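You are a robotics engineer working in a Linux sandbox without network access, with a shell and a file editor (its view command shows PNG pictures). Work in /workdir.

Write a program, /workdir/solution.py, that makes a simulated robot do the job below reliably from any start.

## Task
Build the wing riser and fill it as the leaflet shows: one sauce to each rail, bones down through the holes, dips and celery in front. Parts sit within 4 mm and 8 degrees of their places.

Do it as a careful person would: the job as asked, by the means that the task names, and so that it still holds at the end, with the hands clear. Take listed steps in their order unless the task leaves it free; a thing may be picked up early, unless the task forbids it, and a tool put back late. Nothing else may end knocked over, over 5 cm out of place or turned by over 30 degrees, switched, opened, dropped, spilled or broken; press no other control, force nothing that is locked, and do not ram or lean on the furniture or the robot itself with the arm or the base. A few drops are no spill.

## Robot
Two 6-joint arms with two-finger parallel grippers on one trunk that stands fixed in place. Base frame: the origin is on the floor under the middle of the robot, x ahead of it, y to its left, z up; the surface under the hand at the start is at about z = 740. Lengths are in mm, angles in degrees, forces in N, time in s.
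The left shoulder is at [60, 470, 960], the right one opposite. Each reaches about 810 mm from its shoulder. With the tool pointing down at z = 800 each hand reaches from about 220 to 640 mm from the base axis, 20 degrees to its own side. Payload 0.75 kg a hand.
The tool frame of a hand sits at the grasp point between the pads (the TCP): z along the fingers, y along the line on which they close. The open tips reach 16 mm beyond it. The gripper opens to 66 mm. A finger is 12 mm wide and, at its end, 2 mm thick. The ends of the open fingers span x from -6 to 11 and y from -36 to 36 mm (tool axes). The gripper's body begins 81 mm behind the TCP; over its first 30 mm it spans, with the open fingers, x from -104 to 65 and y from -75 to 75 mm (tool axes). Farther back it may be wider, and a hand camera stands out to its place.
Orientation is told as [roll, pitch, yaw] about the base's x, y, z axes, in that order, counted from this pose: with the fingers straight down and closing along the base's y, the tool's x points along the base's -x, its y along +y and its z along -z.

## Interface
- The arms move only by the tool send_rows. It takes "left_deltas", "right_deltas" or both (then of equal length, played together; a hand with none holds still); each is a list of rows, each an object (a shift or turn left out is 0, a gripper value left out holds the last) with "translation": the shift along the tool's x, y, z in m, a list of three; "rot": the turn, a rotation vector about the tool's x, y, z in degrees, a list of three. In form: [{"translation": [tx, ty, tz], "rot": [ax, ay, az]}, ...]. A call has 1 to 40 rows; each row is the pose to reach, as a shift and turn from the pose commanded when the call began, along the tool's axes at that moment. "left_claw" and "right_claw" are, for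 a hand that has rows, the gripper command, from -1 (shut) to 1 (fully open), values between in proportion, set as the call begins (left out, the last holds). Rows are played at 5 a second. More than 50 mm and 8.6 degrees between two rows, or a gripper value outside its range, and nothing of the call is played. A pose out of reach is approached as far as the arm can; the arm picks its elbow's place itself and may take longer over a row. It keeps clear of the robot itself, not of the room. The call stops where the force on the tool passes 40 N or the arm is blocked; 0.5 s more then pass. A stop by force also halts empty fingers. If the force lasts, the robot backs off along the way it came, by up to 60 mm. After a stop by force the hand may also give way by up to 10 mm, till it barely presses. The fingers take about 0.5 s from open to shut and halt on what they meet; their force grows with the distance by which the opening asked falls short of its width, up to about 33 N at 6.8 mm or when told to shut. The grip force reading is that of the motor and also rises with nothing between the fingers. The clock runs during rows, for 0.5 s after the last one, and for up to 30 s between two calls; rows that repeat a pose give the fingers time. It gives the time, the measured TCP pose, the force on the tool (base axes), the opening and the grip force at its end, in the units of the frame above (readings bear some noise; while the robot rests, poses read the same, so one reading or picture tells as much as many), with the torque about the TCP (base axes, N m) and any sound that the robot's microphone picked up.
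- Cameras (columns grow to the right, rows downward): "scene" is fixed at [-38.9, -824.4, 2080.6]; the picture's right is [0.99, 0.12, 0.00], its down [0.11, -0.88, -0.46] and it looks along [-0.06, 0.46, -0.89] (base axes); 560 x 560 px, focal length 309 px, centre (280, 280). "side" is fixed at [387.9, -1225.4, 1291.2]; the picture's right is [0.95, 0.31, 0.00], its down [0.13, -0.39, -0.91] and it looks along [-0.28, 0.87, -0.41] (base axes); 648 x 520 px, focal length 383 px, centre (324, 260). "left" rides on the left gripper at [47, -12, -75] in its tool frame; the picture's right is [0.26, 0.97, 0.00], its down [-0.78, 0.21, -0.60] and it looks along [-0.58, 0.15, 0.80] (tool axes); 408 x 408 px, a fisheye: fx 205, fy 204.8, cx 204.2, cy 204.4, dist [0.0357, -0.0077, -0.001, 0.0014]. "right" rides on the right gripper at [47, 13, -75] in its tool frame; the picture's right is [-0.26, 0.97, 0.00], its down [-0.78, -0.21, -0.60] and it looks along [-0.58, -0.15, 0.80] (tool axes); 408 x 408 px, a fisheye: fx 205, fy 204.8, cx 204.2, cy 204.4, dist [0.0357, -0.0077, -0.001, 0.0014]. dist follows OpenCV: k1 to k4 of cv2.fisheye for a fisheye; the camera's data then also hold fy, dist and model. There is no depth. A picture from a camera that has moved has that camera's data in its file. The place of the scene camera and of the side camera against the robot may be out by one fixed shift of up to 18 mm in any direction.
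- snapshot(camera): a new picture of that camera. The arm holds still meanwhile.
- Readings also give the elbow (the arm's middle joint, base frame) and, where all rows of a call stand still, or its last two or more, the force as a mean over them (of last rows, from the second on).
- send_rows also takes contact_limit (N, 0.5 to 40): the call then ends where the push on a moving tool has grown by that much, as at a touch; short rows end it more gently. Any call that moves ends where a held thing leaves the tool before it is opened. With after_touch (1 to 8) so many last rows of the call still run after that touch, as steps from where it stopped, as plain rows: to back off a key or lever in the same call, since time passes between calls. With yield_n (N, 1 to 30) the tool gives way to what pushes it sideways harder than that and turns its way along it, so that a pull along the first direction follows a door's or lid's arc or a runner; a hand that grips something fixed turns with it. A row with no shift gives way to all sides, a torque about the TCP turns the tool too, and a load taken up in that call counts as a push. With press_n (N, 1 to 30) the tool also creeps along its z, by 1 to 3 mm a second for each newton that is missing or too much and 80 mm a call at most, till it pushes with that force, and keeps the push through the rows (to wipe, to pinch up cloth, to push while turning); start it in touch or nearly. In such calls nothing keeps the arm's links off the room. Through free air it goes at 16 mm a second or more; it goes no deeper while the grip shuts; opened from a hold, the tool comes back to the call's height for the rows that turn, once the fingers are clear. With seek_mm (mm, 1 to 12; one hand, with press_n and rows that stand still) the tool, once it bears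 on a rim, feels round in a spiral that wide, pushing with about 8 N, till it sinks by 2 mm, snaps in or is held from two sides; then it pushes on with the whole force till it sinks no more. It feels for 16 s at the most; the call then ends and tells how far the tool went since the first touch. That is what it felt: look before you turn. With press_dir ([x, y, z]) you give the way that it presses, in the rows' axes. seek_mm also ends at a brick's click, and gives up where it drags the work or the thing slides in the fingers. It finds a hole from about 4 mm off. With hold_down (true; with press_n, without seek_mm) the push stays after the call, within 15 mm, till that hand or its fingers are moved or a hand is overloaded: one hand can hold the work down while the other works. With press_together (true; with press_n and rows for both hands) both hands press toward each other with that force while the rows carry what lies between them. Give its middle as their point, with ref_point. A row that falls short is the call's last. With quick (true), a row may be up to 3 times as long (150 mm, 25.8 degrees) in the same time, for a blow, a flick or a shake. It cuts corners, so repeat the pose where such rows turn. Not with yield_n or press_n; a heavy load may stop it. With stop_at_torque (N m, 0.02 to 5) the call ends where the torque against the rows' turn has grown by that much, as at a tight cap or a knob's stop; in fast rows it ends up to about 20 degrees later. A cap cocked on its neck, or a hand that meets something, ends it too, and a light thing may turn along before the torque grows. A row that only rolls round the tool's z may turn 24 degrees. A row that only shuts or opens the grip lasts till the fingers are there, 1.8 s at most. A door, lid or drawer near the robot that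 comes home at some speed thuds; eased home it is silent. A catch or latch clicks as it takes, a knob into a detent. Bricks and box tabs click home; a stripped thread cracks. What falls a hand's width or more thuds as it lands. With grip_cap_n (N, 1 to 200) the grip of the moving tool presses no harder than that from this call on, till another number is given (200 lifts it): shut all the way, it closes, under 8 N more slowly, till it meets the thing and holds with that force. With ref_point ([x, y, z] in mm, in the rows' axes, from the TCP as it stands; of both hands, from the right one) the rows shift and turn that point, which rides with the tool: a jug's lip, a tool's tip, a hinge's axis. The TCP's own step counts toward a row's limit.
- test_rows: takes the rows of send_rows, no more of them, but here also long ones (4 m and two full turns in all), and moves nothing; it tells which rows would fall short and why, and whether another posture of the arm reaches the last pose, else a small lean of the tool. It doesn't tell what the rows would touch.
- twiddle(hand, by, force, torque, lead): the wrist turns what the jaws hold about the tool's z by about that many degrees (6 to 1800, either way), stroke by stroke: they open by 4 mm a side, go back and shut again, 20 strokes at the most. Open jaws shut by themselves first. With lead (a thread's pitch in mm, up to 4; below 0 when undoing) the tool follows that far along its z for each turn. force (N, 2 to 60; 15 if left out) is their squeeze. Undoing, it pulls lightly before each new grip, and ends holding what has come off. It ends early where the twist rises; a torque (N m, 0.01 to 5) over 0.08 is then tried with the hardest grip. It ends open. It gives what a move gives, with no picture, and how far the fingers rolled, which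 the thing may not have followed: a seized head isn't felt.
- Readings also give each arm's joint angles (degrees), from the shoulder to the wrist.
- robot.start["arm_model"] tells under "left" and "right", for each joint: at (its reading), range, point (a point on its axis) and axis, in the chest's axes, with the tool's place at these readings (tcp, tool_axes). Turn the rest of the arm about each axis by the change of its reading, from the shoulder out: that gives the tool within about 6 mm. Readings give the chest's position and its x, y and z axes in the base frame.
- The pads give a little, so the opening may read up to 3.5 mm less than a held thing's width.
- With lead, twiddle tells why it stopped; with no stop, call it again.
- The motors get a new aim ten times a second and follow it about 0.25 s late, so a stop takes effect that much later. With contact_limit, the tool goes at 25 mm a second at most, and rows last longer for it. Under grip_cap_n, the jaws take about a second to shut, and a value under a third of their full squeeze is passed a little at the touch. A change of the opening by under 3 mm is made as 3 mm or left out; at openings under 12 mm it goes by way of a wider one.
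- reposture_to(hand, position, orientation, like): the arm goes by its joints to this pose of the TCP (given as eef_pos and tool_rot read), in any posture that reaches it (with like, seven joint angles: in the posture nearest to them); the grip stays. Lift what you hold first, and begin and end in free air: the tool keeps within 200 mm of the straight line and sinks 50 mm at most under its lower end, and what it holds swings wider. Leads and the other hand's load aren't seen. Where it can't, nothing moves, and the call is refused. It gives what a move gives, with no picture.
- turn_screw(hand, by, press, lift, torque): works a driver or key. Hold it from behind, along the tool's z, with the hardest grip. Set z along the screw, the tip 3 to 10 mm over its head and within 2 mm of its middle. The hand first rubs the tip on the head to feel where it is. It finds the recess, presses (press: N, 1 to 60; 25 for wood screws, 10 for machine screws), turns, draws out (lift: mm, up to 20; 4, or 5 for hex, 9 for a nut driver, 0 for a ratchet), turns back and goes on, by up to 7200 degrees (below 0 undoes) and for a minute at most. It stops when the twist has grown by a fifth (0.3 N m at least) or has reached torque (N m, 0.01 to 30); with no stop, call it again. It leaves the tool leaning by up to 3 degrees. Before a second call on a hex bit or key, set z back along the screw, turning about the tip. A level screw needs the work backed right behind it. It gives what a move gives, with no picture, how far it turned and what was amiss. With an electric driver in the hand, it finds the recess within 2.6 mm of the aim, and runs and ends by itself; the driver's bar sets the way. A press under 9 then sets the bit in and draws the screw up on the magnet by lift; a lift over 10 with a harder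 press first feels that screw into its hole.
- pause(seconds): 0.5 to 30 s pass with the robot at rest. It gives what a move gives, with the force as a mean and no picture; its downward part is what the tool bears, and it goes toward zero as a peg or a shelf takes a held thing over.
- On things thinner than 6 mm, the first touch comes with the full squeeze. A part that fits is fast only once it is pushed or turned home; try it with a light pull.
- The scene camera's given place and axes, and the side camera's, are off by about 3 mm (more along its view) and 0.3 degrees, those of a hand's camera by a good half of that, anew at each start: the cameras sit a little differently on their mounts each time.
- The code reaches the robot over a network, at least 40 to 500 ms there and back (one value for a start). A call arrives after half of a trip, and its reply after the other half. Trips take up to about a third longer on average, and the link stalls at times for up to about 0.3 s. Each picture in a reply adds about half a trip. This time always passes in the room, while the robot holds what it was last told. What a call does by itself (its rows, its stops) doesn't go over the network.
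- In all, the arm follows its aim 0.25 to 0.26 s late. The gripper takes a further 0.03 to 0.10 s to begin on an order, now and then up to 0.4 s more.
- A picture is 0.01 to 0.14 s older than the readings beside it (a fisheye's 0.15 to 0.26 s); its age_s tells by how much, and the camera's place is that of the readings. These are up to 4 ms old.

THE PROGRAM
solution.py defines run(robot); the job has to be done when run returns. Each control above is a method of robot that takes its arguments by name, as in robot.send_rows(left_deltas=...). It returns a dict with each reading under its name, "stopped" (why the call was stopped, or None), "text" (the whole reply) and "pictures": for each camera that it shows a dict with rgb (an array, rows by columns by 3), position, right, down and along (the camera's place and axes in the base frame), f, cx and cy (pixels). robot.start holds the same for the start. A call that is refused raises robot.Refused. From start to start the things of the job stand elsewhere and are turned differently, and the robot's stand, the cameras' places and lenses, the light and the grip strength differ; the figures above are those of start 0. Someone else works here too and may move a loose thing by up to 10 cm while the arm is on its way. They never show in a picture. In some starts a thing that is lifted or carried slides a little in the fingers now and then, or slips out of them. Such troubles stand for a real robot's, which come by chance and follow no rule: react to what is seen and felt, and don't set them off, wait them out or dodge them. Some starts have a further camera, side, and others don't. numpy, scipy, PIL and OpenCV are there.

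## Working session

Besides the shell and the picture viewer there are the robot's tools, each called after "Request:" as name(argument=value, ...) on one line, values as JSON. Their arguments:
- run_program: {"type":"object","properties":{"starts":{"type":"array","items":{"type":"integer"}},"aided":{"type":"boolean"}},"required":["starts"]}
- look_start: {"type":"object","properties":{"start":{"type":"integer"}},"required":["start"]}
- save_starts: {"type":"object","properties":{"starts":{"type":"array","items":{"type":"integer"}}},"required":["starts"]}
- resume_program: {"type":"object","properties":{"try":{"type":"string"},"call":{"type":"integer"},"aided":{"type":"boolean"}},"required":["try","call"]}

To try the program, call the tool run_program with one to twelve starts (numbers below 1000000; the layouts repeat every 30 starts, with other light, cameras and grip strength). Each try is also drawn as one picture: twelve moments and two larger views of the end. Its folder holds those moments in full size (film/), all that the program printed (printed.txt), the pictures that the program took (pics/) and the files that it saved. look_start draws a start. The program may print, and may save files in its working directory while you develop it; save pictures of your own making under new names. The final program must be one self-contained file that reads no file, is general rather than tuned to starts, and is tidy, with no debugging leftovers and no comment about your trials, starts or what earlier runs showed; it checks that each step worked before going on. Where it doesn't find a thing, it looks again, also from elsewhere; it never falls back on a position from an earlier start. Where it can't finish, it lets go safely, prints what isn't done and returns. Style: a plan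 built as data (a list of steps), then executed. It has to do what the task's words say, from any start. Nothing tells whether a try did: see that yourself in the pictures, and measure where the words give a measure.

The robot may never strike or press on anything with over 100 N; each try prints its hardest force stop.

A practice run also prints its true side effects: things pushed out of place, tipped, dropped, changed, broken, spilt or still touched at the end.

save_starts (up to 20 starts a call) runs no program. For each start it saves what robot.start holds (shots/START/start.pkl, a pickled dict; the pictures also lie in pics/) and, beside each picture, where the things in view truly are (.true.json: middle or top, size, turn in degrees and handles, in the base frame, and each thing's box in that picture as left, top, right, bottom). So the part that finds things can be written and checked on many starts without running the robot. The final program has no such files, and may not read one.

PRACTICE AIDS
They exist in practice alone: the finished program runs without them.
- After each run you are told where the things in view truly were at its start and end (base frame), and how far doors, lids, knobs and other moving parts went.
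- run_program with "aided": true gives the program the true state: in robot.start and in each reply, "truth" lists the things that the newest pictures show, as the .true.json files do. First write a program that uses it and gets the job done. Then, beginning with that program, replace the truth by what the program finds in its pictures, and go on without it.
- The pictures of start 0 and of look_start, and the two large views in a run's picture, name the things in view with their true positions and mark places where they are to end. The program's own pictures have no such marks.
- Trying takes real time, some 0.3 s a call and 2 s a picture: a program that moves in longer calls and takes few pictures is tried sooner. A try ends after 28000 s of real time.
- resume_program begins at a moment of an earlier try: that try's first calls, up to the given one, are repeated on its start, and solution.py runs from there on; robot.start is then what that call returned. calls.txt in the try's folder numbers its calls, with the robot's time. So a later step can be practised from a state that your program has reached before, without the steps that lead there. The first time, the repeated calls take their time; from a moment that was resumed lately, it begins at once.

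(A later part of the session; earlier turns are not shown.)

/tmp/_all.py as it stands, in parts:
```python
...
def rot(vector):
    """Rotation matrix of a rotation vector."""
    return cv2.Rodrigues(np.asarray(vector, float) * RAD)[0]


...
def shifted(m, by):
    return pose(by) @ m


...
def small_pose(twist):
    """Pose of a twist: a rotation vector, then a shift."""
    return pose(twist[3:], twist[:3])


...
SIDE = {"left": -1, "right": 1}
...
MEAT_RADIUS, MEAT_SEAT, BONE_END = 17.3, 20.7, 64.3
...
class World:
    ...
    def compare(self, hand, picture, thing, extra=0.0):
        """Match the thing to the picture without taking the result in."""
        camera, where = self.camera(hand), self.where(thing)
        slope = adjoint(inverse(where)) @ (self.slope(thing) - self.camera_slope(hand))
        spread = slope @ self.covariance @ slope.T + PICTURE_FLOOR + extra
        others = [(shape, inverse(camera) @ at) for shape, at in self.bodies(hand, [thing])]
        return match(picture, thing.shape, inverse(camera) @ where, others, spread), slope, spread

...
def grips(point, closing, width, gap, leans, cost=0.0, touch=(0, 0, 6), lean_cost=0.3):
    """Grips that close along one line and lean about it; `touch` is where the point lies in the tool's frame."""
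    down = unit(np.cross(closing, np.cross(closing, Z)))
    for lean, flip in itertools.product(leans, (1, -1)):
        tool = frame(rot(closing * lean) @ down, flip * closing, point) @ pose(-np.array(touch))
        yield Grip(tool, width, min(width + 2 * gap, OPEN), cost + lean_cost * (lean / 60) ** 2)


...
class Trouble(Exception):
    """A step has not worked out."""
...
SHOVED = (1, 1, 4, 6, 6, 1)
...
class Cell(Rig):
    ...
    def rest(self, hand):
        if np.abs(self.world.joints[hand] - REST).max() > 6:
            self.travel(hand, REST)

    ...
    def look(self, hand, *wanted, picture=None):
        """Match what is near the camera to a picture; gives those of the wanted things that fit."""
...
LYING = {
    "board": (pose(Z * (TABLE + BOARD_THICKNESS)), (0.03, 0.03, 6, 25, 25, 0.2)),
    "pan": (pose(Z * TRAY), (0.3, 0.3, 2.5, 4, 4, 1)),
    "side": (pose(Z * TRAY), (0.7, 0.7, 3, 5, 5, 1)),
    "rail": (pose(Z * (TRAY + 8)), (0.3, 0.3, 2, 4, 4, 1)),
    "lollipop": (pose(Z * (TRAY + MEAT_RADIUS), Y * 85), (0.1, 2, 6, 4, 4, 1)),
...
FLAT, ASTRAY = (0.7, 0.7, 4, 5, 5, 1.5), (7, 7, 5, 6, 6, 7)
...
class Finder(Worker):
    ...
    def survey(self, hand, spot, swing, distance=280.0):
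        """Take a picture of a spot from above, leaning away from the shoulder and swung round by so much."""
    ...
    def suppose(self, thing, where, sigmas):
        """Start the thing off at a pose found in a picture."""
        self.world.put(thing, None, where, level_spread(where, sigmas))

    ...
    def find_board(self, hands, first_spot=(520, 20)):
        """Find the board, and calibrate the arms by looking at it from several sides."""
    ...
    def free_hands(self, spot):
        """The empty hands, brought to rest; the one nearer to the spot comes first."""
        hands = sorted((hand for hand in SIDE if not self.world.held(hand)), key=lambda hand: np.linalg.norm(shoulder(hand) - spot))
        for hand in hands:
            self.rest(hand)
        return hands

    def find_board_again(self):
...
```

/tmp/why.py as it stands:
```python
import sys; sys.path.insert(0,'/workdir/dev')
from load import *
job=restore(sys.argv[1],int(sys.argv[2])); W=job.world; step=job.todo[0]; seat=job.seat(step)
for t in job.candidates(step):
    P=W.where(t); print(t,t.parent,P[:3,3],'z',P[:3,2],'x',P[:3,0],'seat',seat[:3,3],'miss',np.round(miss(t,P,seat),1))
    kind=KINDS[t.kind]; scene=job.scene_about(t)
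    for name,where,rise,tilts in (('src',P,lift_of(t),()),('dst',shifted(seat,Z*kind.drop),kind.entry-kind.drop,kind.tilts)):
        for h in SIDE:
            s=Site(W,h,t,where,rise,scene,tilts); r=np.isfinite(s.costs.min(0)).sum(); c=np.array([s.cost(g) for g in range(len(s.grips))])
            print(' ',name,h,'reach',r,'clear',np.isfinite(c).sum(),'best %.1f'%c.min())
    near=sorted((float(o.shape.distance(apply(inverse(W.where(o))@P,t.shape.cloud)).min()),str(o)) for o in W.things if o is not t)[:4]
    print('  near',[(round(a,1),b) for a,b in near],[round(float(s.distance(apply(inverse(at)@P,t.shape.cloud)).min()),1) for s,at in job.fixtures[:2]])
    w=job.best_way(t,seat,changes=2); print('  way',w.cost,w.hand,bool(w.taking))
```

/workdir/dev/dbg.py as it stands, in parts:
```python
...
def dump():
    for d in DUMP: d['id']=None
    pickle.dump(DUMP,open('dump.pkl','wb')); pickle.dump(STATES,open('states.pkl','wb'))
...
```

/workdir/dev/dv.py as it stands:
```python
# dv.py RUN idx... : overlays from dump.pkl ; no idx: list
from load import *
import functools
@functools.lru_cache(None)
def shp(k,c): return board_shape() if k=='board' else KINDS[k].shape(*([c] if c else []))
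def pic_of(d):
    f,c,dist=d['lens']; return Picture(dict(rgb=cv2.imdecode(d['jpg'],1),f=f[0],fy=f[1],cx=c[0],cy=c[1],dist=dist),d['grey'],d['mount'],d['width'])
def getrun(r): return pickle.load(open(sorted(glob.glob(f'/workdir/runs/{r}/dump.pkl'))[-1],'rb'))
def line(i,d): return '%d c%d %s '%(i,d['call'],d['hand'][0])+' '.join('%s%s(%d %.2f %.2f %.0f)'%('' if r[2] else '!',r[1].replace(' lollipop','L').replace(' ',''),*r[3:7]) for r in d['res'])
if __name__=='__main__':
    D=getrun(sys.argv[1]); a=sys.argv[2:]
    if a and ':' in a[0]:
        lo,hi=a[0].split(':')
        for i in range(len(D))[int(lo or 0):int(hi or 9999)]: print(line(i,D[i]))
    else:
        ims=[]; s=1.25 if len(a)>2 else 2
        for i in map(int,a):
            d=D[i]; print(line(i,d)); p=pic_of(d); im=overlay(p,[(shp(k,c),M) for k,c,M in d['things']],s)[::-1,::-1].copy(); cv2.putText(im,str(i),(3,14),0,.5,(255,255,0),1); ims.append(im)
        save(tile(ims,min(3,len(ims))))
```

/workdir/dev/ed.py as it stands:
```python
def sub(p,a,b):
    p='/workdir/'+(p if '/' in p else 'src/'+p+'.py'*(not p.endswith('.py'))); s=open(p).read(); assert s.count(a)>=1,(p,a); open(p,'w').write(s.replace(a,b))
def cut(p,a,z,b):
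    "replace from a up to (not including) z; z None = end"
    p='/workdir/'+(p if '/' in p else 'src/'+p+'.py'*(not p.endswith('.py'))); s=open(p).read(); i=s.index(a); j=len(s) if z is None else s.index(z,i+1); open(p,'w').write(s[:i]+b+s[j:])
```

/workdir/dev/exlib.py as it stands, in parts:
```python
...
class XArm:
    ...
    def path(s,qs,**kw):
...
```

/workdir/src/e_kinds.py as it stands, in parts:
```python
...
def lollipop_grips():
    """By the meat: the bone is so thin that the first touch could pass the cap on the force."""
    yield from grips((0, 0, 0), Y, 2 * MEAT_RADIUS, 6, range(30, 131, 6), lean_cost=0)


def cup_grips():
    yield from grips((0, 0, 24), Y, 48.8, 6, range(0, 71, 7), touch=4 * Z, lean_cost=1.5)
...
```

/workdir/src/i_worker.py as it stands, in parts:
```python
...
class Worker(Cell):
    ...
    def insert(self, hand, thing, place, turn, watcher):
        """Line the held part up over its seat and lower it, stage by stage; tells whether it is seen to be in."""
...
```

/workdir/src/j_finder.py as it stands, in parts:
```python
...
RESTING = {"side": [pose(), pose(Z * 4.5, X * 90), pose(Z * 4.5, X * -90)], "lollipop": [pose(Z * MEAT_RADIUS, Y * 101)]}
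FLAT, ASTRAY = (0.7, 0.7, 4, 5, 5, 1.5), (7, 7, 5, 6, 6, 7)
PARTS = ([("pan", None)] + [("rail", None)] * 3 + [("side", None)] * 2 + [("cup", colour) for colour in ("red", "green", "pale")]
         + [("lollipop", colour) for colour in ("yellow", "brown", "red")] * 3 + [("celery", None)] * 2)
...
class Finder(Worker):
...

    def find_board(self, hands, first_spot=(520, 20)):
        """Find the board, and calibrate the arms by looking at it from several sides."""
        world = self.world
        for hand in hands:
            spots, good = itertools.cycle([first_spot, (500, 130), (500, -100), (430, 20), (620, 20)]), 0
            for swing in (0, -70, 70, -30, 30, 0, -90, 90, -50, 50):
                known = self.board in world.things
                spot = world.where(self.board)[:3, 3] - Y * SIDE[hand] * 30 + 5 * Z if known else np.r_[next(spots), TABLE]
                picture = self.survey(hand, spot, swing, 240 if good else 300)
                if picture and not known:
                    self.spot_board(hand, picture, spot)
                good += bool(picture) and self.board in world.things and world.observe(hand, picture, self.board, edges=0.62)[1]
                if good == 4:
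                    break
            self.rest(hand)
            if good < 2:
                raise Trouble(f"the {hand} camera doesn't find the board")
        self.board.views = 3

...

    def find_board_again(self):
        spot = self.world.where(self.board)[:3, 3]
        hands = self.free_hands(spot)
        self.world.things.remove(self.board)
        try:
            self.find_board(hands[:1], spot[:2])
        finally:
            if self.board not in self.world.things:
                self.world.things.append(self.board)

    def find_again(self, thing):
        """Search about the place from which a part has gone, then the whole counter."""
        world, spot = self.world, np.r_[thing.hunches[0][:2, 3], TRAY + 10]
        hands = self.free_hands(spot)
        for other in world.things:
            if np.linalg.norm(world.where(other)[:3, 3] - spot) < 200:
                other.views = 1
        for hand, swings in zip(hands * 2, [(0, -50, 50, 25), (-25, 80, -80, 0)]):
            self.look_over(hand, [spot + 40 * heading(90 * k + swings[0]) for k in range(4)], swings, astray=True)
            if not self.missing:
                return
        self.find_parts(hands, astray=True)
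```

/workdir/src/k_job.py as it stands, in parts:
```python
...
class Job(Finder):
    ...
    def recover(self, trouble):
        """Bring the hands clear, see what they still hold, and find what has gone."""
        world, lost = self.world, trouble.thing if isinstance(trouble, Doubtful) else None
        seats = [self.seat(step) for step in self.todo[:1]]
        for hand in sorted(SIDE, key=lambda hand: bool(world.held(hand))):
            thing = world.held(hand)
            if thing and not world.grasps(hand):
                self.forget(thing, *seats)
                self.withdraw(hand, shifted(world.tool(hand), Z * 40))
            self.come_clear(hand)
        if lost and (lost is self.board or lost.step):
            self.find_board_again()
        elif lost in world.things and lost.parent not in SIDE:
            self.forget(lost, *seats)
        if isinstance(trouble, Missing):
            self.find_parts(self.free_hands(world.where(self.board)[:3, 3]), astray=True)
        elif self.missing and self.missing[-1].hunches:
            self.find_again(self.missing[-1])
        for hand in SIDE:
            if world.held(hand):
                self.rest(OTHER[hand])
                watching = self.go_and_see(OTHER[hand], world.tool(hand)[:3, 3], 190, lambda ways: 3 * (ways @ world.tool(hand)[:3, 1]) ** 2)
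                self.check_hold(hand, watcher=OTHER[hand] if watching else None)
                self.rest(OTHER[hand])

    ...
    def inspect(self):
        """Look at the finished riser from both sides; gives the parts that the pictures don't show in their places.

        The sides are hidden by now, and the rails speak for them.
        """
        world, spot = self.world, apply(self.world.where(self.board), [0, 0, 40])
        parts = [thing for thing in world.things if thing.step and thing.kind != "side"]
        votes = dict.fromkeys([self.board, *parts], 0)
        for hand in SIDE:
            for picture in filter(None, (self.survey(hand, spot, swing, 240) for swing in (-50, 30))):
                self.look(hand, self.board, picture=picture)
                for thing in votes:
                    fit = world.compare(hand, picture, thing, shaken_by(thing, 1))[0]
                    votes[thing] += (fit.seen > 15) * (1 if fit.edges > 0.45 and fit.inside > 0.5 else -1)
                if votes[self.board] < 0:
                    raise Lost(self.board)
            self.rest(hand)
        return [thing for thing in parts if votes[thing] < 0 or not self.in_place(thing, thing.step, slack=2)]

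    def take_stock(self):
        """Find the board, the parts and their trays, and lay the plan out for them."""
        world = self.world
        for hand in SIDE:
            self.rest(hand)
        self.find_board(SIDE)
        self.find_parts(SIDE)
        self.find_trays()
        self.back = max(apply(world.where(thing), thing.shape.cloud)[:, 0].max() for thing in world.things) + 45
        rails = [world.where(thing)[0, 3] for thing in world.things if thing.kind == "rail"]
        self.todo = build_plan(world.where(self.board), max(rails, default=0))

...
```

```bash
cd /workdir; python3 /tmp/why.py 025_start135 33; python3 /tmp/why.py 025_start135 19; cd dev; python3 dv.py 025_start133 423:436 | cut -c1-150; python3 dv.py 025_start133 424 425 426 | cut -c1-100; python3 -c "
import pickle
D=pickle.load(open('/workdir/runs/025_start133/dump.pkl','rb')); print([ (v[0],v[1],round(float(v[2]),2),round(float(v[3]),2)) for v in D[424]['votes']])"
```

```text
brown lollipop None [683.07 -75.44 761.38] z [1.   0.   0.09] x [ 0.09 -0.   -1.  ] seat [563.86 178.15 861.11] miss [280.2 -99.7  85.2]
  src left reach 0 clear 0 best inf
  src right reach 0 clear 0 best inf
  dst left reach 25 clear 22 best 0.0
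  dst right reach 0 clear 0 best inf
  near [(50.7, 'red lollipop'), (54.3, 'board'), (86.2, 'red lollipop'), (88.7, 'side')] [337.3, 0.2]
  way inf left False
yellow lollipop None [ 684.03 -135.17  761.52] z [1.   0.02 0.09] x [ 0.09  0.   -1.  ] seat [609.41 180.37 880.94] miss [ 324.2 -119.4   84.9]
  src left reach 0 clear 0 best inf
  src right reach 5 clear 0 best inf
  dst left reach 28 clear 24 best 0.0
  dst right reach 0 clear 0 best inf
  near [(16.6, 'red lollipop'), (25.5, 'brown lollipop'), (26.3, 'red lollipop'), (49.2, 'brown lollipop')] [397.1, 0.4]
  way inf left False
423 c1099 l rail(65 0.75 0.95 1) board(161 0.75 0.77 3) celery(27 0.67 1.00 2) !rail(36 0.42 0.58 0) greencup(40 0.88 1.00 0) redcup(44 0.80 0.97 1) p
424 c1105 l rail(58 0.86 0.97 1) board(177 0.46 0.79 2) rail(74 0.47 0.68 1) rail(83 0.84 0.96 3) side(33 0.94 0.99 4) !side(18 0.39 0.54 0) brownL(37
425 c1113 r 
426 c1116 r 
427 c1119 r 
428 c1122 r 
429 c1125 r 
430 c1128 r 
431 c1131 r 
432 c1134 r 
433 c1137 r 
434 c1140 r 
435 c1145 l !rail(76 0.11 0.10 1) !board(169 0.33 0.74 1) !rail(91 0.12 0.29 2) !rail(112 0.27 0.63 3) !side(32 0.12 0.50 1) !side(16 0.38 0.43 0) !ye
424 c1105 l rail(58 0.86 0.97 1) board(177 0.46 0.79 2) rail(74 0.47 0.68 1) rail(83 0.84 0.96 3) si
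425 c1113 r 
426 c1116 r 
[('board', 176, 0.45, 0.79), ('pan', 40, 0.7, 1.0), ('rail', 70, 0.51, 0.7), ('rail', 82, 0.83, 0.95), ('rail', 59, 0.85, 0.97), ('red cup', 40, 0.93, 1.0), ('green cup', 23, 0.74, 0.98), ('pale cup', 46, 1.0, 1.0), ('yellow lollipop', 8, 0.88, 0.87), ('yellow lollipop', 43, 0.98, 1.0), ('yellow lollipop', 20, 0.9, 0.91), ('brown lollipop', 22, 0.86, 1.0), ('brown lollipop', 39, 0.97, 0.99), ('brown lollipop', 36, 0.92, 0.96), ('red lollipop', 21, 1.0, 0.96), ('red lollipop', 33, 0.97, 0.85), ('red lollipop', 30, 1.0, 1.0), ('celery', 9, 0.89, 1.0), ('celery', 0, 0.0, 0.0)]
```

View /tmp/v.png

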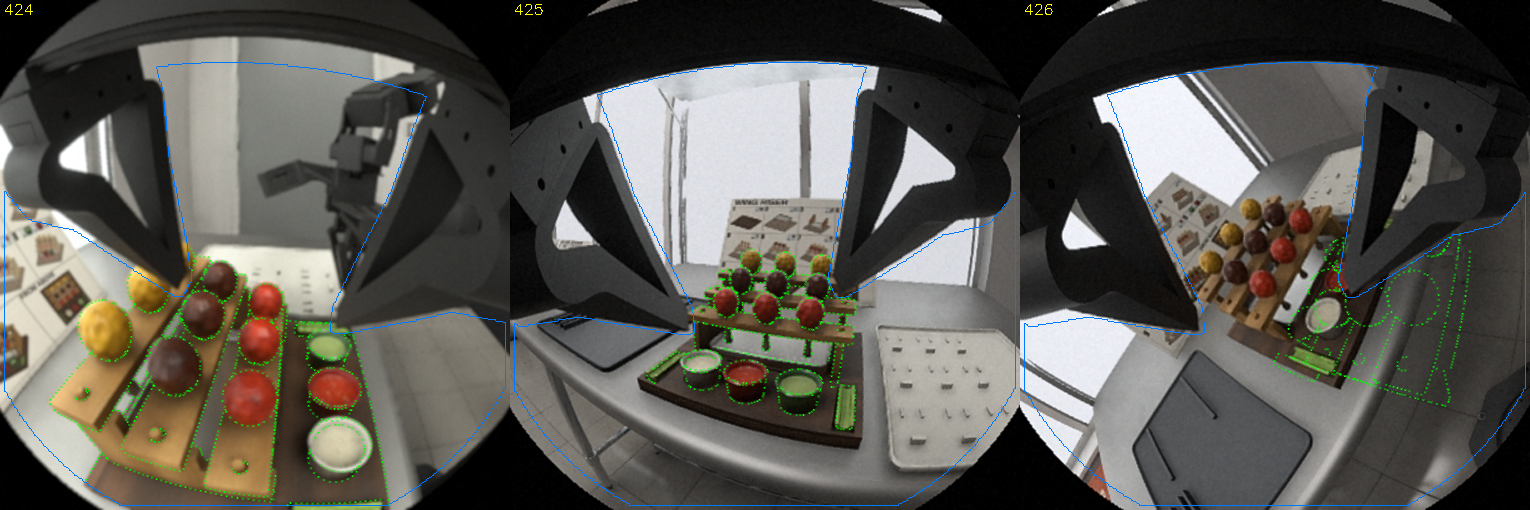

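```bash
cd /workdir; cat > /tmp/e5.py <<'E'
import sys; sys.path.insert(0,'/workdir/dev')
from ed import *
cut('j_finder','    def find_board_again(self):','    def find_again','''    def find_board_again(self):
        """Search about the board's last place for a pose at which it fits a picture, with all that rides on it."""
        world, last, sigmas = self.world, self.board.local, LYING["board"][1]
        riders = [self.board] + [thing for thing in world.things if thing.step]
        shifts = sorted(itertools.product(range(-90, 91, 30), range(-90, 91, 30), [0]), key=np.linalg.norm)

        def agreement(hand, picture, shift):
            self.suppose(self.board, shifted(last, shift), sigmas)
            fit = world.compare(hand, picture, self.board)[0]
            if fit.seen < 60:
                return 0
            self.suppose(self.board, self.board.local @ small_pose(fit.twist), SHOVED[:3] + (3, 3, 0.2))
            fits = [world.compare(hand, picture, thing)[0] for thing in riders]
            return sum(fit.seen * fit.edges * fit.inside for fit in fits) / max(sum(fit.seen for fit in fits), 1)

        for hand in self.free_hands(last[:3, 3]):
            for picture in filter(None, (self.survey(hand, last[:3, 3], swing) for swing in (0, -50, 50))):
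                if any(agreement(hand, picture, shift) > 0.55 for shift in shifts) and self.look(hand, *riders, picture=picture):
                    return self.rest(hand)
                self.suppose(self.board, last, (0.03, 0.03, 2, 5, 5, 0.2))
            self.rest(hand)
        raise Trouble("the board isn't found again")

''')
sub('j_finder','''SHOVED[:3] + (3, 3, 0.2))''','''FOUND_AGAIN)''')
sub('j_finder','''self.suppose(self.board, last, (0.03, 0.03, 2, 5, 5, 0.2))''','''self.suppose(self.board, last, FOUND_AGAIN)''')
sub('j_finder','''FLAT, ASTRAY = (0.7, 0.7, 4, 5, 5, 1.5), (7, 7, 5, 6, 6, 7)
''','''FLAT, ASTRAY, FOUND_AGAIN = (0.7, 0.7, 4, 5, 5, 1.5), (7, 7, 5, 6, 6, 7), (0.03, 0.03, 1.5, 3, 3, 0.2)
''')
sub('j_finder','''    def find_board(self, hands, first_spot=(520, 20)):''','''    def find_board(self):''')
sub('j_finder','''        for hand in hands:
            spots, good = itertools.cycle([first_spot, (500''','''        for hand in SIDE:
            spots, good = itertools.cycle([(520, 20), (500''')
sub('k_job','self.find_board(SIDE)','self.find_board()')
sub('k_job','''                if votes[self.board] < 0:
''','''                if votes[self.board] < 0 and sum(votes.values()) < 0:
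''')
sub('e_kinds','''    yield from grips((0, 0, 0), Y, 2 * MEAT_RADIUS, 6, range(30, 131, 6), lean_cost=0)
''','''    yield from grips((0, 0, 0), Y, 2 * MEAT_RADIUS, 6, range(30, 131, 6), lean_cost=0)
    for slant, extra in ((-24, 3), (-12, 1.2), (12, 1.2), (24, 3)):
        yield from grips((0, 0, 0), rot(X * slant) @ Y, 2 * MEAT_RADIUS, 6, range(112, 141, 7), cost=extra, lean_cost=0, touch=8 * Z)
''')
sub('e_kinds','''"""By the meat: the bone is so thin that the first touch could pass the cap on the force."""''','''"""By the meat, or aslant across it, which reaches farther; on the thin bone the first touch would be too hard."""''')
E
python3 /tmp/e5.py; cat dev/t12.py; python3 /tmp/why.py 025_start135 33; python3 /tmp/why.py 025_start135 19
```

```text
# planner feasibility over layouts
from lay import *
import time
def tag(w): return (w.hand[0].upper() if not w.taking else w.hand[0]+OTHER[w.hand][0])+'%.0f'%(w.cost-2*bool(w.taking)) if w.cost<99 else 'XX'
def fake(s):
    W=layout(s); job=Job.__new__(Job); job.world=W; job.board=[t for t in W.things if t.kind=='board'][0]; job.missing=[]; job.floor=TABLE; job.find_trays()
    job.back=45+max(apply(W.where(t),t.shape.cloud)[:,0].max() for t in W.things); job.front=min(apply(W.where(t),t.shape.cloud)[:,0].min() for t in W.things); job.todo=build_plan(W.where(job.board),max(W.where(t)[0,3] for t in W.things if t.kind=="rail")); return job
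def put(job,t,P):
    if t.origin is None: t.origin=job.world.where(t)
    t.parent=job.board; t.local=inverse(job.board.local)@P
if __name__=='__main__':
 lo=int(os.environ.get('FROM',0)); hi=int(os.environ.get('TO',20))
 for s in map(int,sys.argv[1:]):
    job=fake(s); W=job.world; t0=time.time(); line=[]
    for i in range(hi):
        step=job.todo[0]; seat=job.seat(step); C=job.candidates(step); t=C[0]; pre=''
        if i>=lo:
            w=min((job.best_way(t,seat) for t in C),key=lambda w:w.cost); t=w.thing
            if np.isinf(w.cost):
                    try: p=job.station(t,seat); pre+='[%s %s%s]'%(tag(job.best_way(t,p.seat())),'P' if p.carriers else 'T',p.seat()[:2,3].round()); put(job,t,p.seat()); w=job.best_way(t,seat)
                    except AttributeError: pass
            line.append('%-3s'%(pre+tag(w)+('/%.0f'%(90-angle(w.grip.pose[:3,1],Z)))*(w.grip.width==37.3))+('~' if w.turn is not None and w.turn[2,2]<.9999 else '')+(' |' if i in(0,2,5,8,11,14,17) else ''))
        put(job,t,seat); t.step=step; job.todo.pop(0)
    print('%2d'%s,' '.join(line),'%.0fs'%(time.time()-t0),flush=True)
brown lollipop None [683.07 -75.44 761.38] z [1.   0.   0.09] x [ 0.09 -0.   -1.  ] seat [563.86 178.15 861.11] miss [280.2 -99.7  85.2]
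  src left reach 0 clear 0 best inf
  src right reach 0 clear 0 best inf
  dst left reach 25 clear 22 best 0.0
  dst right reach 0 clear 0 best inf
  near [(50.7, 'red lollipop'), (54.3, 'board'), (86.2, 'red lollipop'), (88.7, 'side')] [337.3, 0.2]
  way inf left False
yellow lollipop None [ 684.03 -135.17  761.52] z [1.   0.02 0.09] x [ 0.09  0.   -1.  ] seat [609.41 180.37 880.94] miss [ 324.2 -119.4   84.9]
  src left reach 0 clear 0 best inf
  src right reach 34 clear 2 best 4.2
  dst left reach 32 clear 24 best 0.0
  dst right reach 0 clear 0 best inf
  near [(16.6, 'red lollipop'), (25.5, 'brown lollipop'), (26.3, 'red lollipop'), (49.2, 'brown lollipop')] [397.1, 0.4]
  way 7.476811701250776 right True
```

```bash
cd /workdir; wc -l src/*; cat dev/mk.sh; ls dev runs | tail -60
```

```text
   156 src/a_geometry.py
   280 src/b_shapes.py
   223 src/c_vision.py
   216 src/d_world.py
    95 src/e_kinds.py
   261 src/f_planner.py
   167 src/g_rig.py
   151 src/h_cell.py
   203 src/i_worker.py
   304 src/j_finder.py
   282 src/k_job.py
  2338 total
#!/bin/bash
# mk.sh [experiment.py ...] : solution.py = src + experiment
cd /workdir; cat src/[a-z]_*.py > solution.py; for f in "$@"; do cat dev/$f >> solution.py; done; python3 -m py_compile solution.py && rm -rf __pycache__
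015_start11
015_start15
015_start18
015_start28
015_start4
016_start30
016_start42
016_start44
016_start45
017_start30
017_start42
018_start34
019_start30
019_start34
019_start42
019_start48
020_start0
020_start11
020_start15
020_start18
020_start3
020_start4
021_start60
021_start61
021_start64
021_start65
021_start71
021_start72
021_start73
021_start75
021_start77
021_start78
021_start83
021_start85
022_start101
022_start102
022_start103
022_start107
022_start108
022_start112
022_start113
022_start115
022_start119
022_start90
022_start91
022_start94
023_start107
024_start108
025_start121
025_start124
025_start126
025_start129
025_start131
025_start132
025_start133
025_start135
025_start137
025_start141
025_start142
025_start149
```

```bash
cd /workdir; cat src/e_kinds.py src/f_planner.py
```

```text
# ---------------------------------------------------------------- how each kind of part is handled

Grip = namedtuple("Grip", "pose width opening cost")


def grips(point, closing, width, gap, leans, cost=0.0, touch=(0, 0, 6), lean_cost=0.3):
    """Grips that close along one line and lean about it; `touch` is where the point lies in the tool's frame."""
    down = unit(np.cross(closing, np.cross(closing, Z)))
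    for lean, flip in itertools.product(leans, (1, -1)):
        tool = frame(rot(closing * lean) @ down, flip * closing, point) @ pose(-np.array(touch))
        yield Grip(tool, width, min(width + 2 * gap, OPEN), cost + lean_cost * (lean / 60) ** 2)


def pan_grips():
    for touch, extra in ((13.5 * Z, 0), (15.5 * Z, 0.8)):
        for along in (-30, -15, 0, 15, 30):
            yield from grips((-62.5, along, 8), X, 3, 8, range(-60, 61, 10), cost=extra + (along / 40) ** 2, touch=touch)
        yield from grips((0, -82.5, 8), Y, 3, 8, range(-60, 61, 10), cost=extra + 1, touch=touch)


def side_grips():
    """By its faces, or across its top step if it lies flat."""
    spots = [(x, STEP_TOPS[int((x + 69) // STEP_RUN)] - 20) for x in (-54, -36, -10, 10, 36, 54)]
    for x, z in spots + [(-50, 25), (50, 30), (50, 55)]:
        yield from grips((x, 0, z), Y, 9, 8, range(-180, 180, 12), cost=((x - 8) / 90) ** 2, lean_cost=0.05)
    for leans in (range(50, 131, 10), range(-130, -49, 10)):
        yield from grips((STEP_RUN, 0, 92), X, STEP_RUN, 5, leans, cost=4, touch=(3.5, 0, 13.5), lean_cost=0)


def rail_grips():
    """By its edges, more lightly if it lies on a flat top, or aslant from a lower edge to an upper one, which reaches farther."""
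    for y in range(-75, 76, 15):
        yield from grips((0, y, 5), X, 36, 5, range(-72, 73, 6), cost=(y / 80) ** 2, touch=8 * Z)
    for y in range(-60, 61, 30):
        yield from grips((0, y, 5), X, 36, 5, range(-40, 41, 10), cost=1.5 + (y / 80) ** 2, touch=(3.5, 0, 13.5))
    for y, (slant, extra) in itertools.product(range(-45, 46, 15), ((15, 1), (21, 2.5))):
        yield from grips((0, y, 5), rot(Y * slant) @ X, 37.3, 4.5, range(-48, 49, 6), cost=extra + (y / 80) ** 2, touch=(3.5, 0, 12))


def lollipop_grips():
    """By the meat, or aslant across it, which reaches farther; on the thin bone the first touch would be too hard."""
    yield from grips((0, 0, 0), Y, 2 * MEAT_RADIUS, 6, range(30, 131, 6), lean_cost=0)
    for slant, extra in ((-24, 3), (-12, 1.2), (12, 1.2), (24, 3)):
        yield from grips((0, 0, 0), rot(X * slant) @ Y, 2 * MEAT_RADIUS, 6, range(112, 141, 7), cost=extra, lean_cost=0, touch=8 * Z)


def cup_grips():
    yield from grips((0, 0, 24), Y, 48.8, 6, range(0, 71, 7), touch=4 * Z, lean_cost=1.5)


def celery_grips():
    """By its sides, more lightly if it lies in a pocket."""
    for x in (-25, -18, -9, 0, 9, 18, 25):
        yield from grips((x, 0, 7), Y, 18, 5, range(-96, 97, 4), cost=(x / 35) ** 2, touch=12 * Z)
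    for x in (-18, 0, 18):
        yield from grips((x, 0, 8), Y, 18, 5, range(-40, 41, 10), cost=3 + (x / 35) ** 2, touch=(3.5, 0, 15))


# turns: how many turns about z leave it the same; squeeze: grip force; lift: how far it rises to come free;
# feet: its points that enter its place first; entry: how far over its place it is lined up; play: how closely;
# drop: how far over its place it is let go, where the fingers would catch; tilts: turns from which it settles there by itself.
Kind = namedtuple("Kind", "shape grips turns squeeze lift feet entry play drop tilts", defaults=[0, ()])
KINDS = {
    "pan": Kind(pan_shape, list(pan_grips()), 2, 40, 30, [(x, y, 0) for x, y in rectangle(60, 80)], 10, 1.1),
    "side": Kind(side_shape, list(side_grips()), 1, 40, 25, [(x, 0, 0) for x in (-66, -25, 25, 66)], GROOVE_DEPTH + 4, 0.7),
    "rail": Kind(rail_shape, list(rail_grips()), 2, 40, 25, [(0, y, 0) for y in (-98, -50, 50, 98)], PEG_HEIGHT + 4, 1.2,
                 tilts=[Y * a for a in (-6, -3, 3, 6)]),
    "lollipop": Kind(lollipop_shape, list(lollipop_grips()), 36, 4.5, 35, [(0, 0, -BONE_END)], BONE_END - MEAT_SEAT + 5, 1.3),
    "cup": Kind(cup_shape, list(cup_grips()), 36, 10, 25, [(x, y, 0) for x, y in rectangle(15, 15)], POCKET_DEPTH + 5, 1.1),
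    "celery": Kind(celery_shape, list(celery_grips()), 2, 6, 25, [(x, 0, 0) for x in (-30, 30)], POCKET_DEPTH + 4, 1.2,
                   drop=POCKET_DEPTH + 4, tilts=[X * a for a in (-18, -12, -6, 6, 12, 18)]),
}
FOOD = ("lollipop", "cup", "celery")


def symmetries(kind):
    count = KINDS[kind].turns
    return np.array([pose(turn=Z * 360 * k / count) for k in range(count)])


def is_held(grip, opening):
    """Whether the fingers stand as far apart as they do with the part between them."""
    return max(grip.width - 6.5, 0.7) < opening < grip.width + 4.5


def lift_of(thing):
    """How far a part has to rise to come free: of the tray, or of the board if it has been put there."""
    kind = KINDS[thing.kind]
    return kind.lift if thing.origin is None else max(kind.lift, kind.entry + 5)


def held_grip(thing):
    return thing.grip._replace(pose=inverse(thing.local), cost=0)


# ---------------------------------------------------------------- reach and clearance

BACK_OFF = 45.0
REST = np.array([0, -5, 95, 0, 70, 0.0])
MEETING_PLACES = np.array([(x, y, z) for x in (380, 440) for y in (0, -70, 70) for z in (930, 1000)], float)


def pressure(value, easy, limit, slack=0.0):
    """0 up to the easy value, rising to 1 at the limit, infinite beyond it and its slack."""
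    share = (value - easy) / (limit - easy)
    return np.where(share <= 1 + slack, np.maximum(share, 0) ** 2, np.inf)


def strain(world, hand, tools, slack=0.0):
    """How hard the arm finds these tool poses; it is least exact when nearly stretched."""
    true = solve(hand, inverse(world.stand(hand)) @ tools)
    q = true - world.errors[hand][OFFSET]
    least = np.minimum(q, true)
    return 6 * pressure(least[..., 2], 42, 25, slack) + sum(pressure(*bound, slack) for bound in [
        (q[..., 1], 60, 68.5), (q[..., 2], 140, 160), (least[..., 4], 28, 10), (q[..., 4], 105, 120),
        (np.abs(q[..., 3]), 120, 165), (np.abs(q[..., 5]), 140, 165)])


class Scene:
    """What a hand has to keep clear of: bodies, the counter, and the leaflet behind them."""

    def __init__(self, bodies, back=np.inf, floor=TABLE):
        self.bodies = [(shape, inverse(where), apply(where, shape.middle)) for shape, where in bodies]
        self.back, self.floor = back, floor

    def clearance(self, points, enough=20.0):
        least = min(enough, points[:, 2].min() - self.floor, (self.back + 0.2 * (points[:, 2] - TABLE) - points[:, 0]).min())
        low, high = points.min(0), points.max(0)
        for shape, back, middle in self.bodies:
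            if np.linalg.norm(middle - np.clip(middle, low, high)) < shape.radius + least:
                local = apply(back, points)
                room = max(least, 0)
                near = local[((local > shape.low - room) & (local < shape.high + room)).all(1)]
                if len(near):
                    least = min(least, shape.distance(near).min())
        return least

    def crowding(self, tools, opening, slack):
        """The cost of having the hand at all of these poses; its body needs more room than its fingers."""
        points = hand_points(opening)
        body = points[:, 2] < -35
        fingers = pressure(self.clearance(np.vstack([apply(tool, points[~body]) for tool in tools]), 5), 5, 0.5, 3 * slack)
        if np.isinf(fingers):
            return np.inf
        return fingers + 2 * pressure(self.clearance(np.vstack([apply(tool, points[body]) for tool in tools]), 14), 14, 4, slack)


def backed(tool, by=BACK_OFF):
    return tool @ pose(-Z * by)


class Site:
    """The ways for a hand to hold a part at one pose, and to rise from there with it.

    Reach is judged for all ways at once, clearance only for those that come into question.
    A grip that the hand has already is given some slack; one like those that have missed costs more.
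    """

    def __init__(self, world, hand, thing, where, rise, scene, tilts=(), held=False):
        self.hand, self.rise, self.slack = hand, rise, 0.2 * held
        self.grips = [held_grip(thing)] if held else KINDS[thing.kind].grips
        leaning = [(shifted(turned(turn, tilt, thing.shape.middle), Z * share * KINDS[thing.kind].drop / 2), share)
                   for turn in symmetries(thing.kind) for tilt in (0 * Z, *tilts) for share in [np.abs(tilt).max() / np.max([1, *np.ravel(tilts)])]]
        self.turns, extra = map(np.array, zip(*leaning))
        self.tools = where @ self.turns[:, None] @ np.array([grip.pose for grip in self.grips])
        self.costs = np.maximum.reduce([strain(world, hand, tools, self.slack) for tools in
                                        (self.tools, pose(Z * rise) @ self.tools, backed(self.tools))]) + 2 * extra[:, None]
        self.costs[(self.tools[..., 2, :3] @ BODY_OUTLINE.T).min(-1) + self.tools[..., 2, 3] < scene.floor + 4] = np.inf
        for missed in thing.misses:
            self.costs += 3 * np.exp(-np.square((self.tools - where @ missed)[..., :3, 2:] * [4, 0.04]).sum((-2, -1)))
        self.checked = np.zeros(self.costs.shape, bool)
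        self.scene, self.own = scene, Scene([(thing.shape, np.eye(4))], floor=-np.inf)

    def settle(self, g):
        """Check the most promising way for grip g; tells whether it had been checked already."""
        turn = self.costs[:, g].argmin()
        if self.checked[turn, g]:
            return True
        self.checked[turn, g] = True
        tool, grip = self.tools[turn, g], self.grips[g]
        opening, steps = grip.opening, (0, BACK_OFF / 2, BACK_OFF)
        if not self.slack and self.own.clearance(np.vstack([apply(backed(grip.pose, by), hand_points(opening)) for by in steps]), 5) < 0.5:
            self.costs[:, g] = np.inf
        else:
            self.costs[turn, g] += (self.scene.crowding([backed(tool, by) for by in steps] + [shifted(tool, Z * self.rise)], opening, self.slack)
                                    + pressure(self.scene.clearance(apply(tool, hand_points(grip.width)), 3), 3, 0.5, 4 * self.slack))
        return False

    def cost(self, g):
        while np.isfinite(self.costs[:, g].min()) and not self.settle(g):
            pass
        return self.costs[:, g].min() + self.grips[g].cost

    def turn(self, g):
        """The turn of the part, of those that leave it the same, that suits grip g best."""
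        return self.turns[self.costs[:, g].argmin()]

    def grip(self, g):
        return self.grips[g]._replace(pose=self.turn(g) @ self.grips[g].pose)

    def totals(self):
        return self.costs.min(0) + [grip.cost / 2 for grip in self.grips]


class Hold(Site):
    """The one way in which a hand has a part already."""

    def __init__(self, thing):
        self.hand, self.grips, self.turns = thing.parent, [held_grip(thing)], np.eye(4)[None]
        self.costs, self.checked = np.zeros((1, 1)), np.ones((1, 1), bool)


class Midair(Site):
    """All the ways in which a hand could have a part, wherever it is."""

    def __init__(self, hand, thing):
        self.hand, self.grips = hand, KINDS[thing.kind].grips
        self.costs, self.checked = np.zeros((1, len(self.grips))), np.ones((1, len(self.grips)), bool)


def choose_grip(*sites):
    """The cost and the index of the best grip that serves all these sites."""
    while True:
        totals = sum(site.totals() for site in sites)
        g = totals.argmin()
        if np.isinf(totals[g]) or all(site.settle(g) for site in sites):
            return totals[g], g


# ---------------------------------------------------------------- passing a part from hand to hand

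def meeting(world, thing, tools, scene):
    """The cost and the part's pose at which both hands, given in the part's frame, meet most easily."""
    left, right = tools["left"], tools["right"]
    across, middle = unit(right[:3, 2] - left[:3, 2]), (left[:3, 3] + right[:3, 3]) / 2
    level = frame(across, [0.3, 0.5, 0.8])[:3, [0, 2, 1]].T * [[1], [1], [-1]]
    turns = [rot(Z * yaw) @ rot(Y * pitch) @ level for yaw in (0, -20, 20) for pitch in range(0, 360, 15)]
    poses = np.array([pose(place - turn @ middle, turn) for place in MEETING_PLACES for turn in turns])
    costs = sum(np.maximum(strain(world, hand, poses @ tool), strain(world, hand, poses @ backed(tool)))
                + 0.2 * (poses @ tool)[:, 2, 2] for hand, tool in tools.items()) + (poses[:, 2, 3] - TABLE) / 1000
    for k in np.argsort(costs)[:12]:
        points = [apply(poses[k] @ t, hand_points(OPEN)) for tool in tools.values() for t in (tool, backed(tool))]
        if np.isfinite(costs[k]) and scene.clearance(np.vstack(points + [apply(poses[k], thing.shape.cloud)]), 25) >= 25:
            return costs[k], poses[k]
    return np.inf, None


def mutual_crowding(first, first_open, second, second_open):
    """The cost of two hands coming to and leaving their grips on the same part."""
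    between = inverse(first) @ second
    points = np.vstack([apply(backed(between, by), hand_points(second_open)) for by in (0, 15, 30)]
                       + [apply(pose(Z * by) @ between, hand_points(second_open)) for by in (15, 30)])
    return float(pressure(hand_shape(round(first_open)).distance(points).min(), 14, 5))


def bodies_meet(between):
    """A quick look at which of these poses of one hand, in the other's frame, bring their bodies too near."""
    points = BODY_OUTLINE @ between[:, :3, :3].transpose(0, 2, 1) + between[:, None, :3, 3]
    return np.any([((points > np.array(low) - 4) & (points < np.array(high) + 4)).all(2).any(1) for low, high in HAND_BOXES], 0)


def choose_handover(world, thing, source, target, scene):
    """The cost, the index of the giver's grip, the taker's grip, and where the part changes hands."""
    turns = symmetries(thing.kind)[::3 if KINDS[thing.kind].turns > 2 else 1]
    giving, taking = (np.array([grip.pose for grip in site.grips]) for site in (source, target))
    taking = turns[:, None] @ taking
    facing = np.einsum("gi,khi->gkh", giving[:, :3, 2], taking[..., :3, 2])
    apart = np.linalg.norm(giving[:, None, None, :3, 3] - taking[..., :3, 3], axis=-1)
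    own = [site.totals() + [grip.cost / 2 for grip in site.grips] for site in (source, target)]
    pairs = 0.5 * pressure(facing, -0.7, 0.2) + 2 * pressure(apart, 55, 0)
    hopes = own[0][:, None, None] + own[1] + pairs
    best = np.inf, 0, None, None
    for batch in np.array_split(np.argsort(hopes.ravel())[:min(np.isfinite(hopes).sum(), 40000)], 200):
        batch = np.array(np.unravel_index(batch, hopes.shape))
        for g, k, h in batch.T[~bodies_meet(np.linalg.inv(giving[batch[0]]) @ taking[batch[1], batch[2]])]:
            if hopes[g, k, h] > best[0] - 0.4:
                return best
            cost = pairs[g, k, h] + source.cost(g)
            cost += target.cost(h) if cost < best[0] else np.inf
            if cost < best[0]:
                cost += mutual_crowding(giving[g], source.grips[g].opening, taking[k, h], target.grips[h].opening)
            if cost < best[0]:
                extra, where = meeting(world, thing, {source.hand: giving[g], target.hand: taking[k, h]}, scene)
                if cost + max(extra, 0) < best[0]:
                    best = cost + max(extra, 0), g, target.grips[h]._replace(pose=taking[k, h]), where
    return best


# ---------------------------------------------------------------- routes

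def route_clearance(world, hand, route, scene):
    """By how much a route through these joint readings lacks the clearance that it should have."""
    load, points = world.held(hand), hand_points(world.widths[hand])
    if load:
        points = np.vstack([points, apply(load.local, load.shape.cloud)])
    line = [route[0]]
    for q in route[1:]:
        line += list(np.linspace(line[-1], q, int(np.abs(q - line[-1]) @ LEVERS / 30) + 2)[1:])
    tools = [world.tool(hand, q) for q in line]
    if load and load.kind == "cup":
        tilts = [angle((tool @ load.local)[:3, 2], Z) for tool in tools]
        if max(tilts) > max(tilts[0], tilts[-1]) + 10:
            return np.inf

    def room(k):
        return scene.clearance(np.vstack([apply(tools[k], points), apply(world.forearm(hand, line[k]), FOREARM_SHAPE.cloud)]), 20)

    wanted = np.minimum.reduce([np.full(len(line), 20.0)] + [
        room(k) - 2 + 0.12 * np.array([np.linalg.norm(tool[:3, 3] - tools[k][:3, 3]) for tool in tools]) for k in (0, -1)])
    lack = 0.0
    for k in range(1, len(line) - 1):
        lack = max(lack, wanted[k] - room(k))
        if lack > 12:
            break
    return lack


def joint_routes(start, goal):
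    up = np.array([0, -1.0, 0, 0, 0, 0])
    yield [start, goal]
    for a, b in [(4, 4), (0, 8), (8, 0), (8, 8), (14, 14), (4, 22), (22, 4), (22, 22), (32, 32)]:
        yield [start, start + a * up, goal + b * up, goal]
    for a in (0, 8, 20):
        yield [start, start + a * up, np.r_[goal[:3], start[3:]] + a * up, goal + a * up, goal]
        yield [start, start + a * up, np.r_[start[:3], goal[3:]] + a * up, goal + a * up, goal]
        yield [start, start + a * up, *[np.r_[q[0], REST[1:3], q[3:]] for q in (start, goal)], goal + a * up, goal]
    for aside in np.random.default_rng(0).standard_normal((60, 2, 6)) * [12, 10, 12, 8, 8, 8] + [-6, -14, 6, 0, 0, 0]:
        yield [start, *np.clip([start, goal] + aside, COMMAND_LOW + 5, COMMAND_HIGH - 5), goal]


def level_routes(world, hand, start, goal):
    """Routes along which the tool turns about the vertical, either way round, and otherwise as little as it can."""
    first, last = [backed(world.tool(hand, q), HAND) for q in (start, goal)]
    yaw = wrap(bearing(last[:3, 1]) - bearing(first[:3, 1]))
    for turn, rise, inward in itertools.product((yaw, yaw - 360 * np.sign(yaw)), (15, 40, 70, 110, 150), (0, 70, 140)):
        end = turned(last, -Z * turn, last[:3, 3])
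        middle = [shifted(blend(first, end, share), Z * rise - X * inward * np.sin(share * np.pi)) for share in np.linspace(0, 1, 13)]
        wrists = [turned(wrist, Z * turn * k / 12, wrist[:3, 3]) for k, wrist in enumerate(middle)]
        route = np.array([start] + [world.readings_for(hand, backed(wrist, -HAND)) for wrist in wrists] + [goal])
        if np.all((route[1:] > COMMAND_LOW) & (route[1:] < COMMAND_HIGH)) and np.abs(np.diff(route, axis=0)).max() < 45:
            yield list(route)


def clear_routes(world, hand, goal, scene):
    """Routes to these joint readings that are clear, and then those that are nearly so."""
    load, start, nearly = world.held(hand), world.joints[hand], []
    level = level_routes(world, hand, start, goal) if load and load.kind == "cup" else ()
    for route in itertools.chain(level, joint_routes(start, goal)):
        lack = route_clearance(world, hand, route, scene)
        if lack <= 0:
            yield route[1:]
        elif lack < 8:
            nearly.append((lack, route[1:]))
    yield from (route for _, route in sorted(nearly, key=lambda entry: entry[0]))
```

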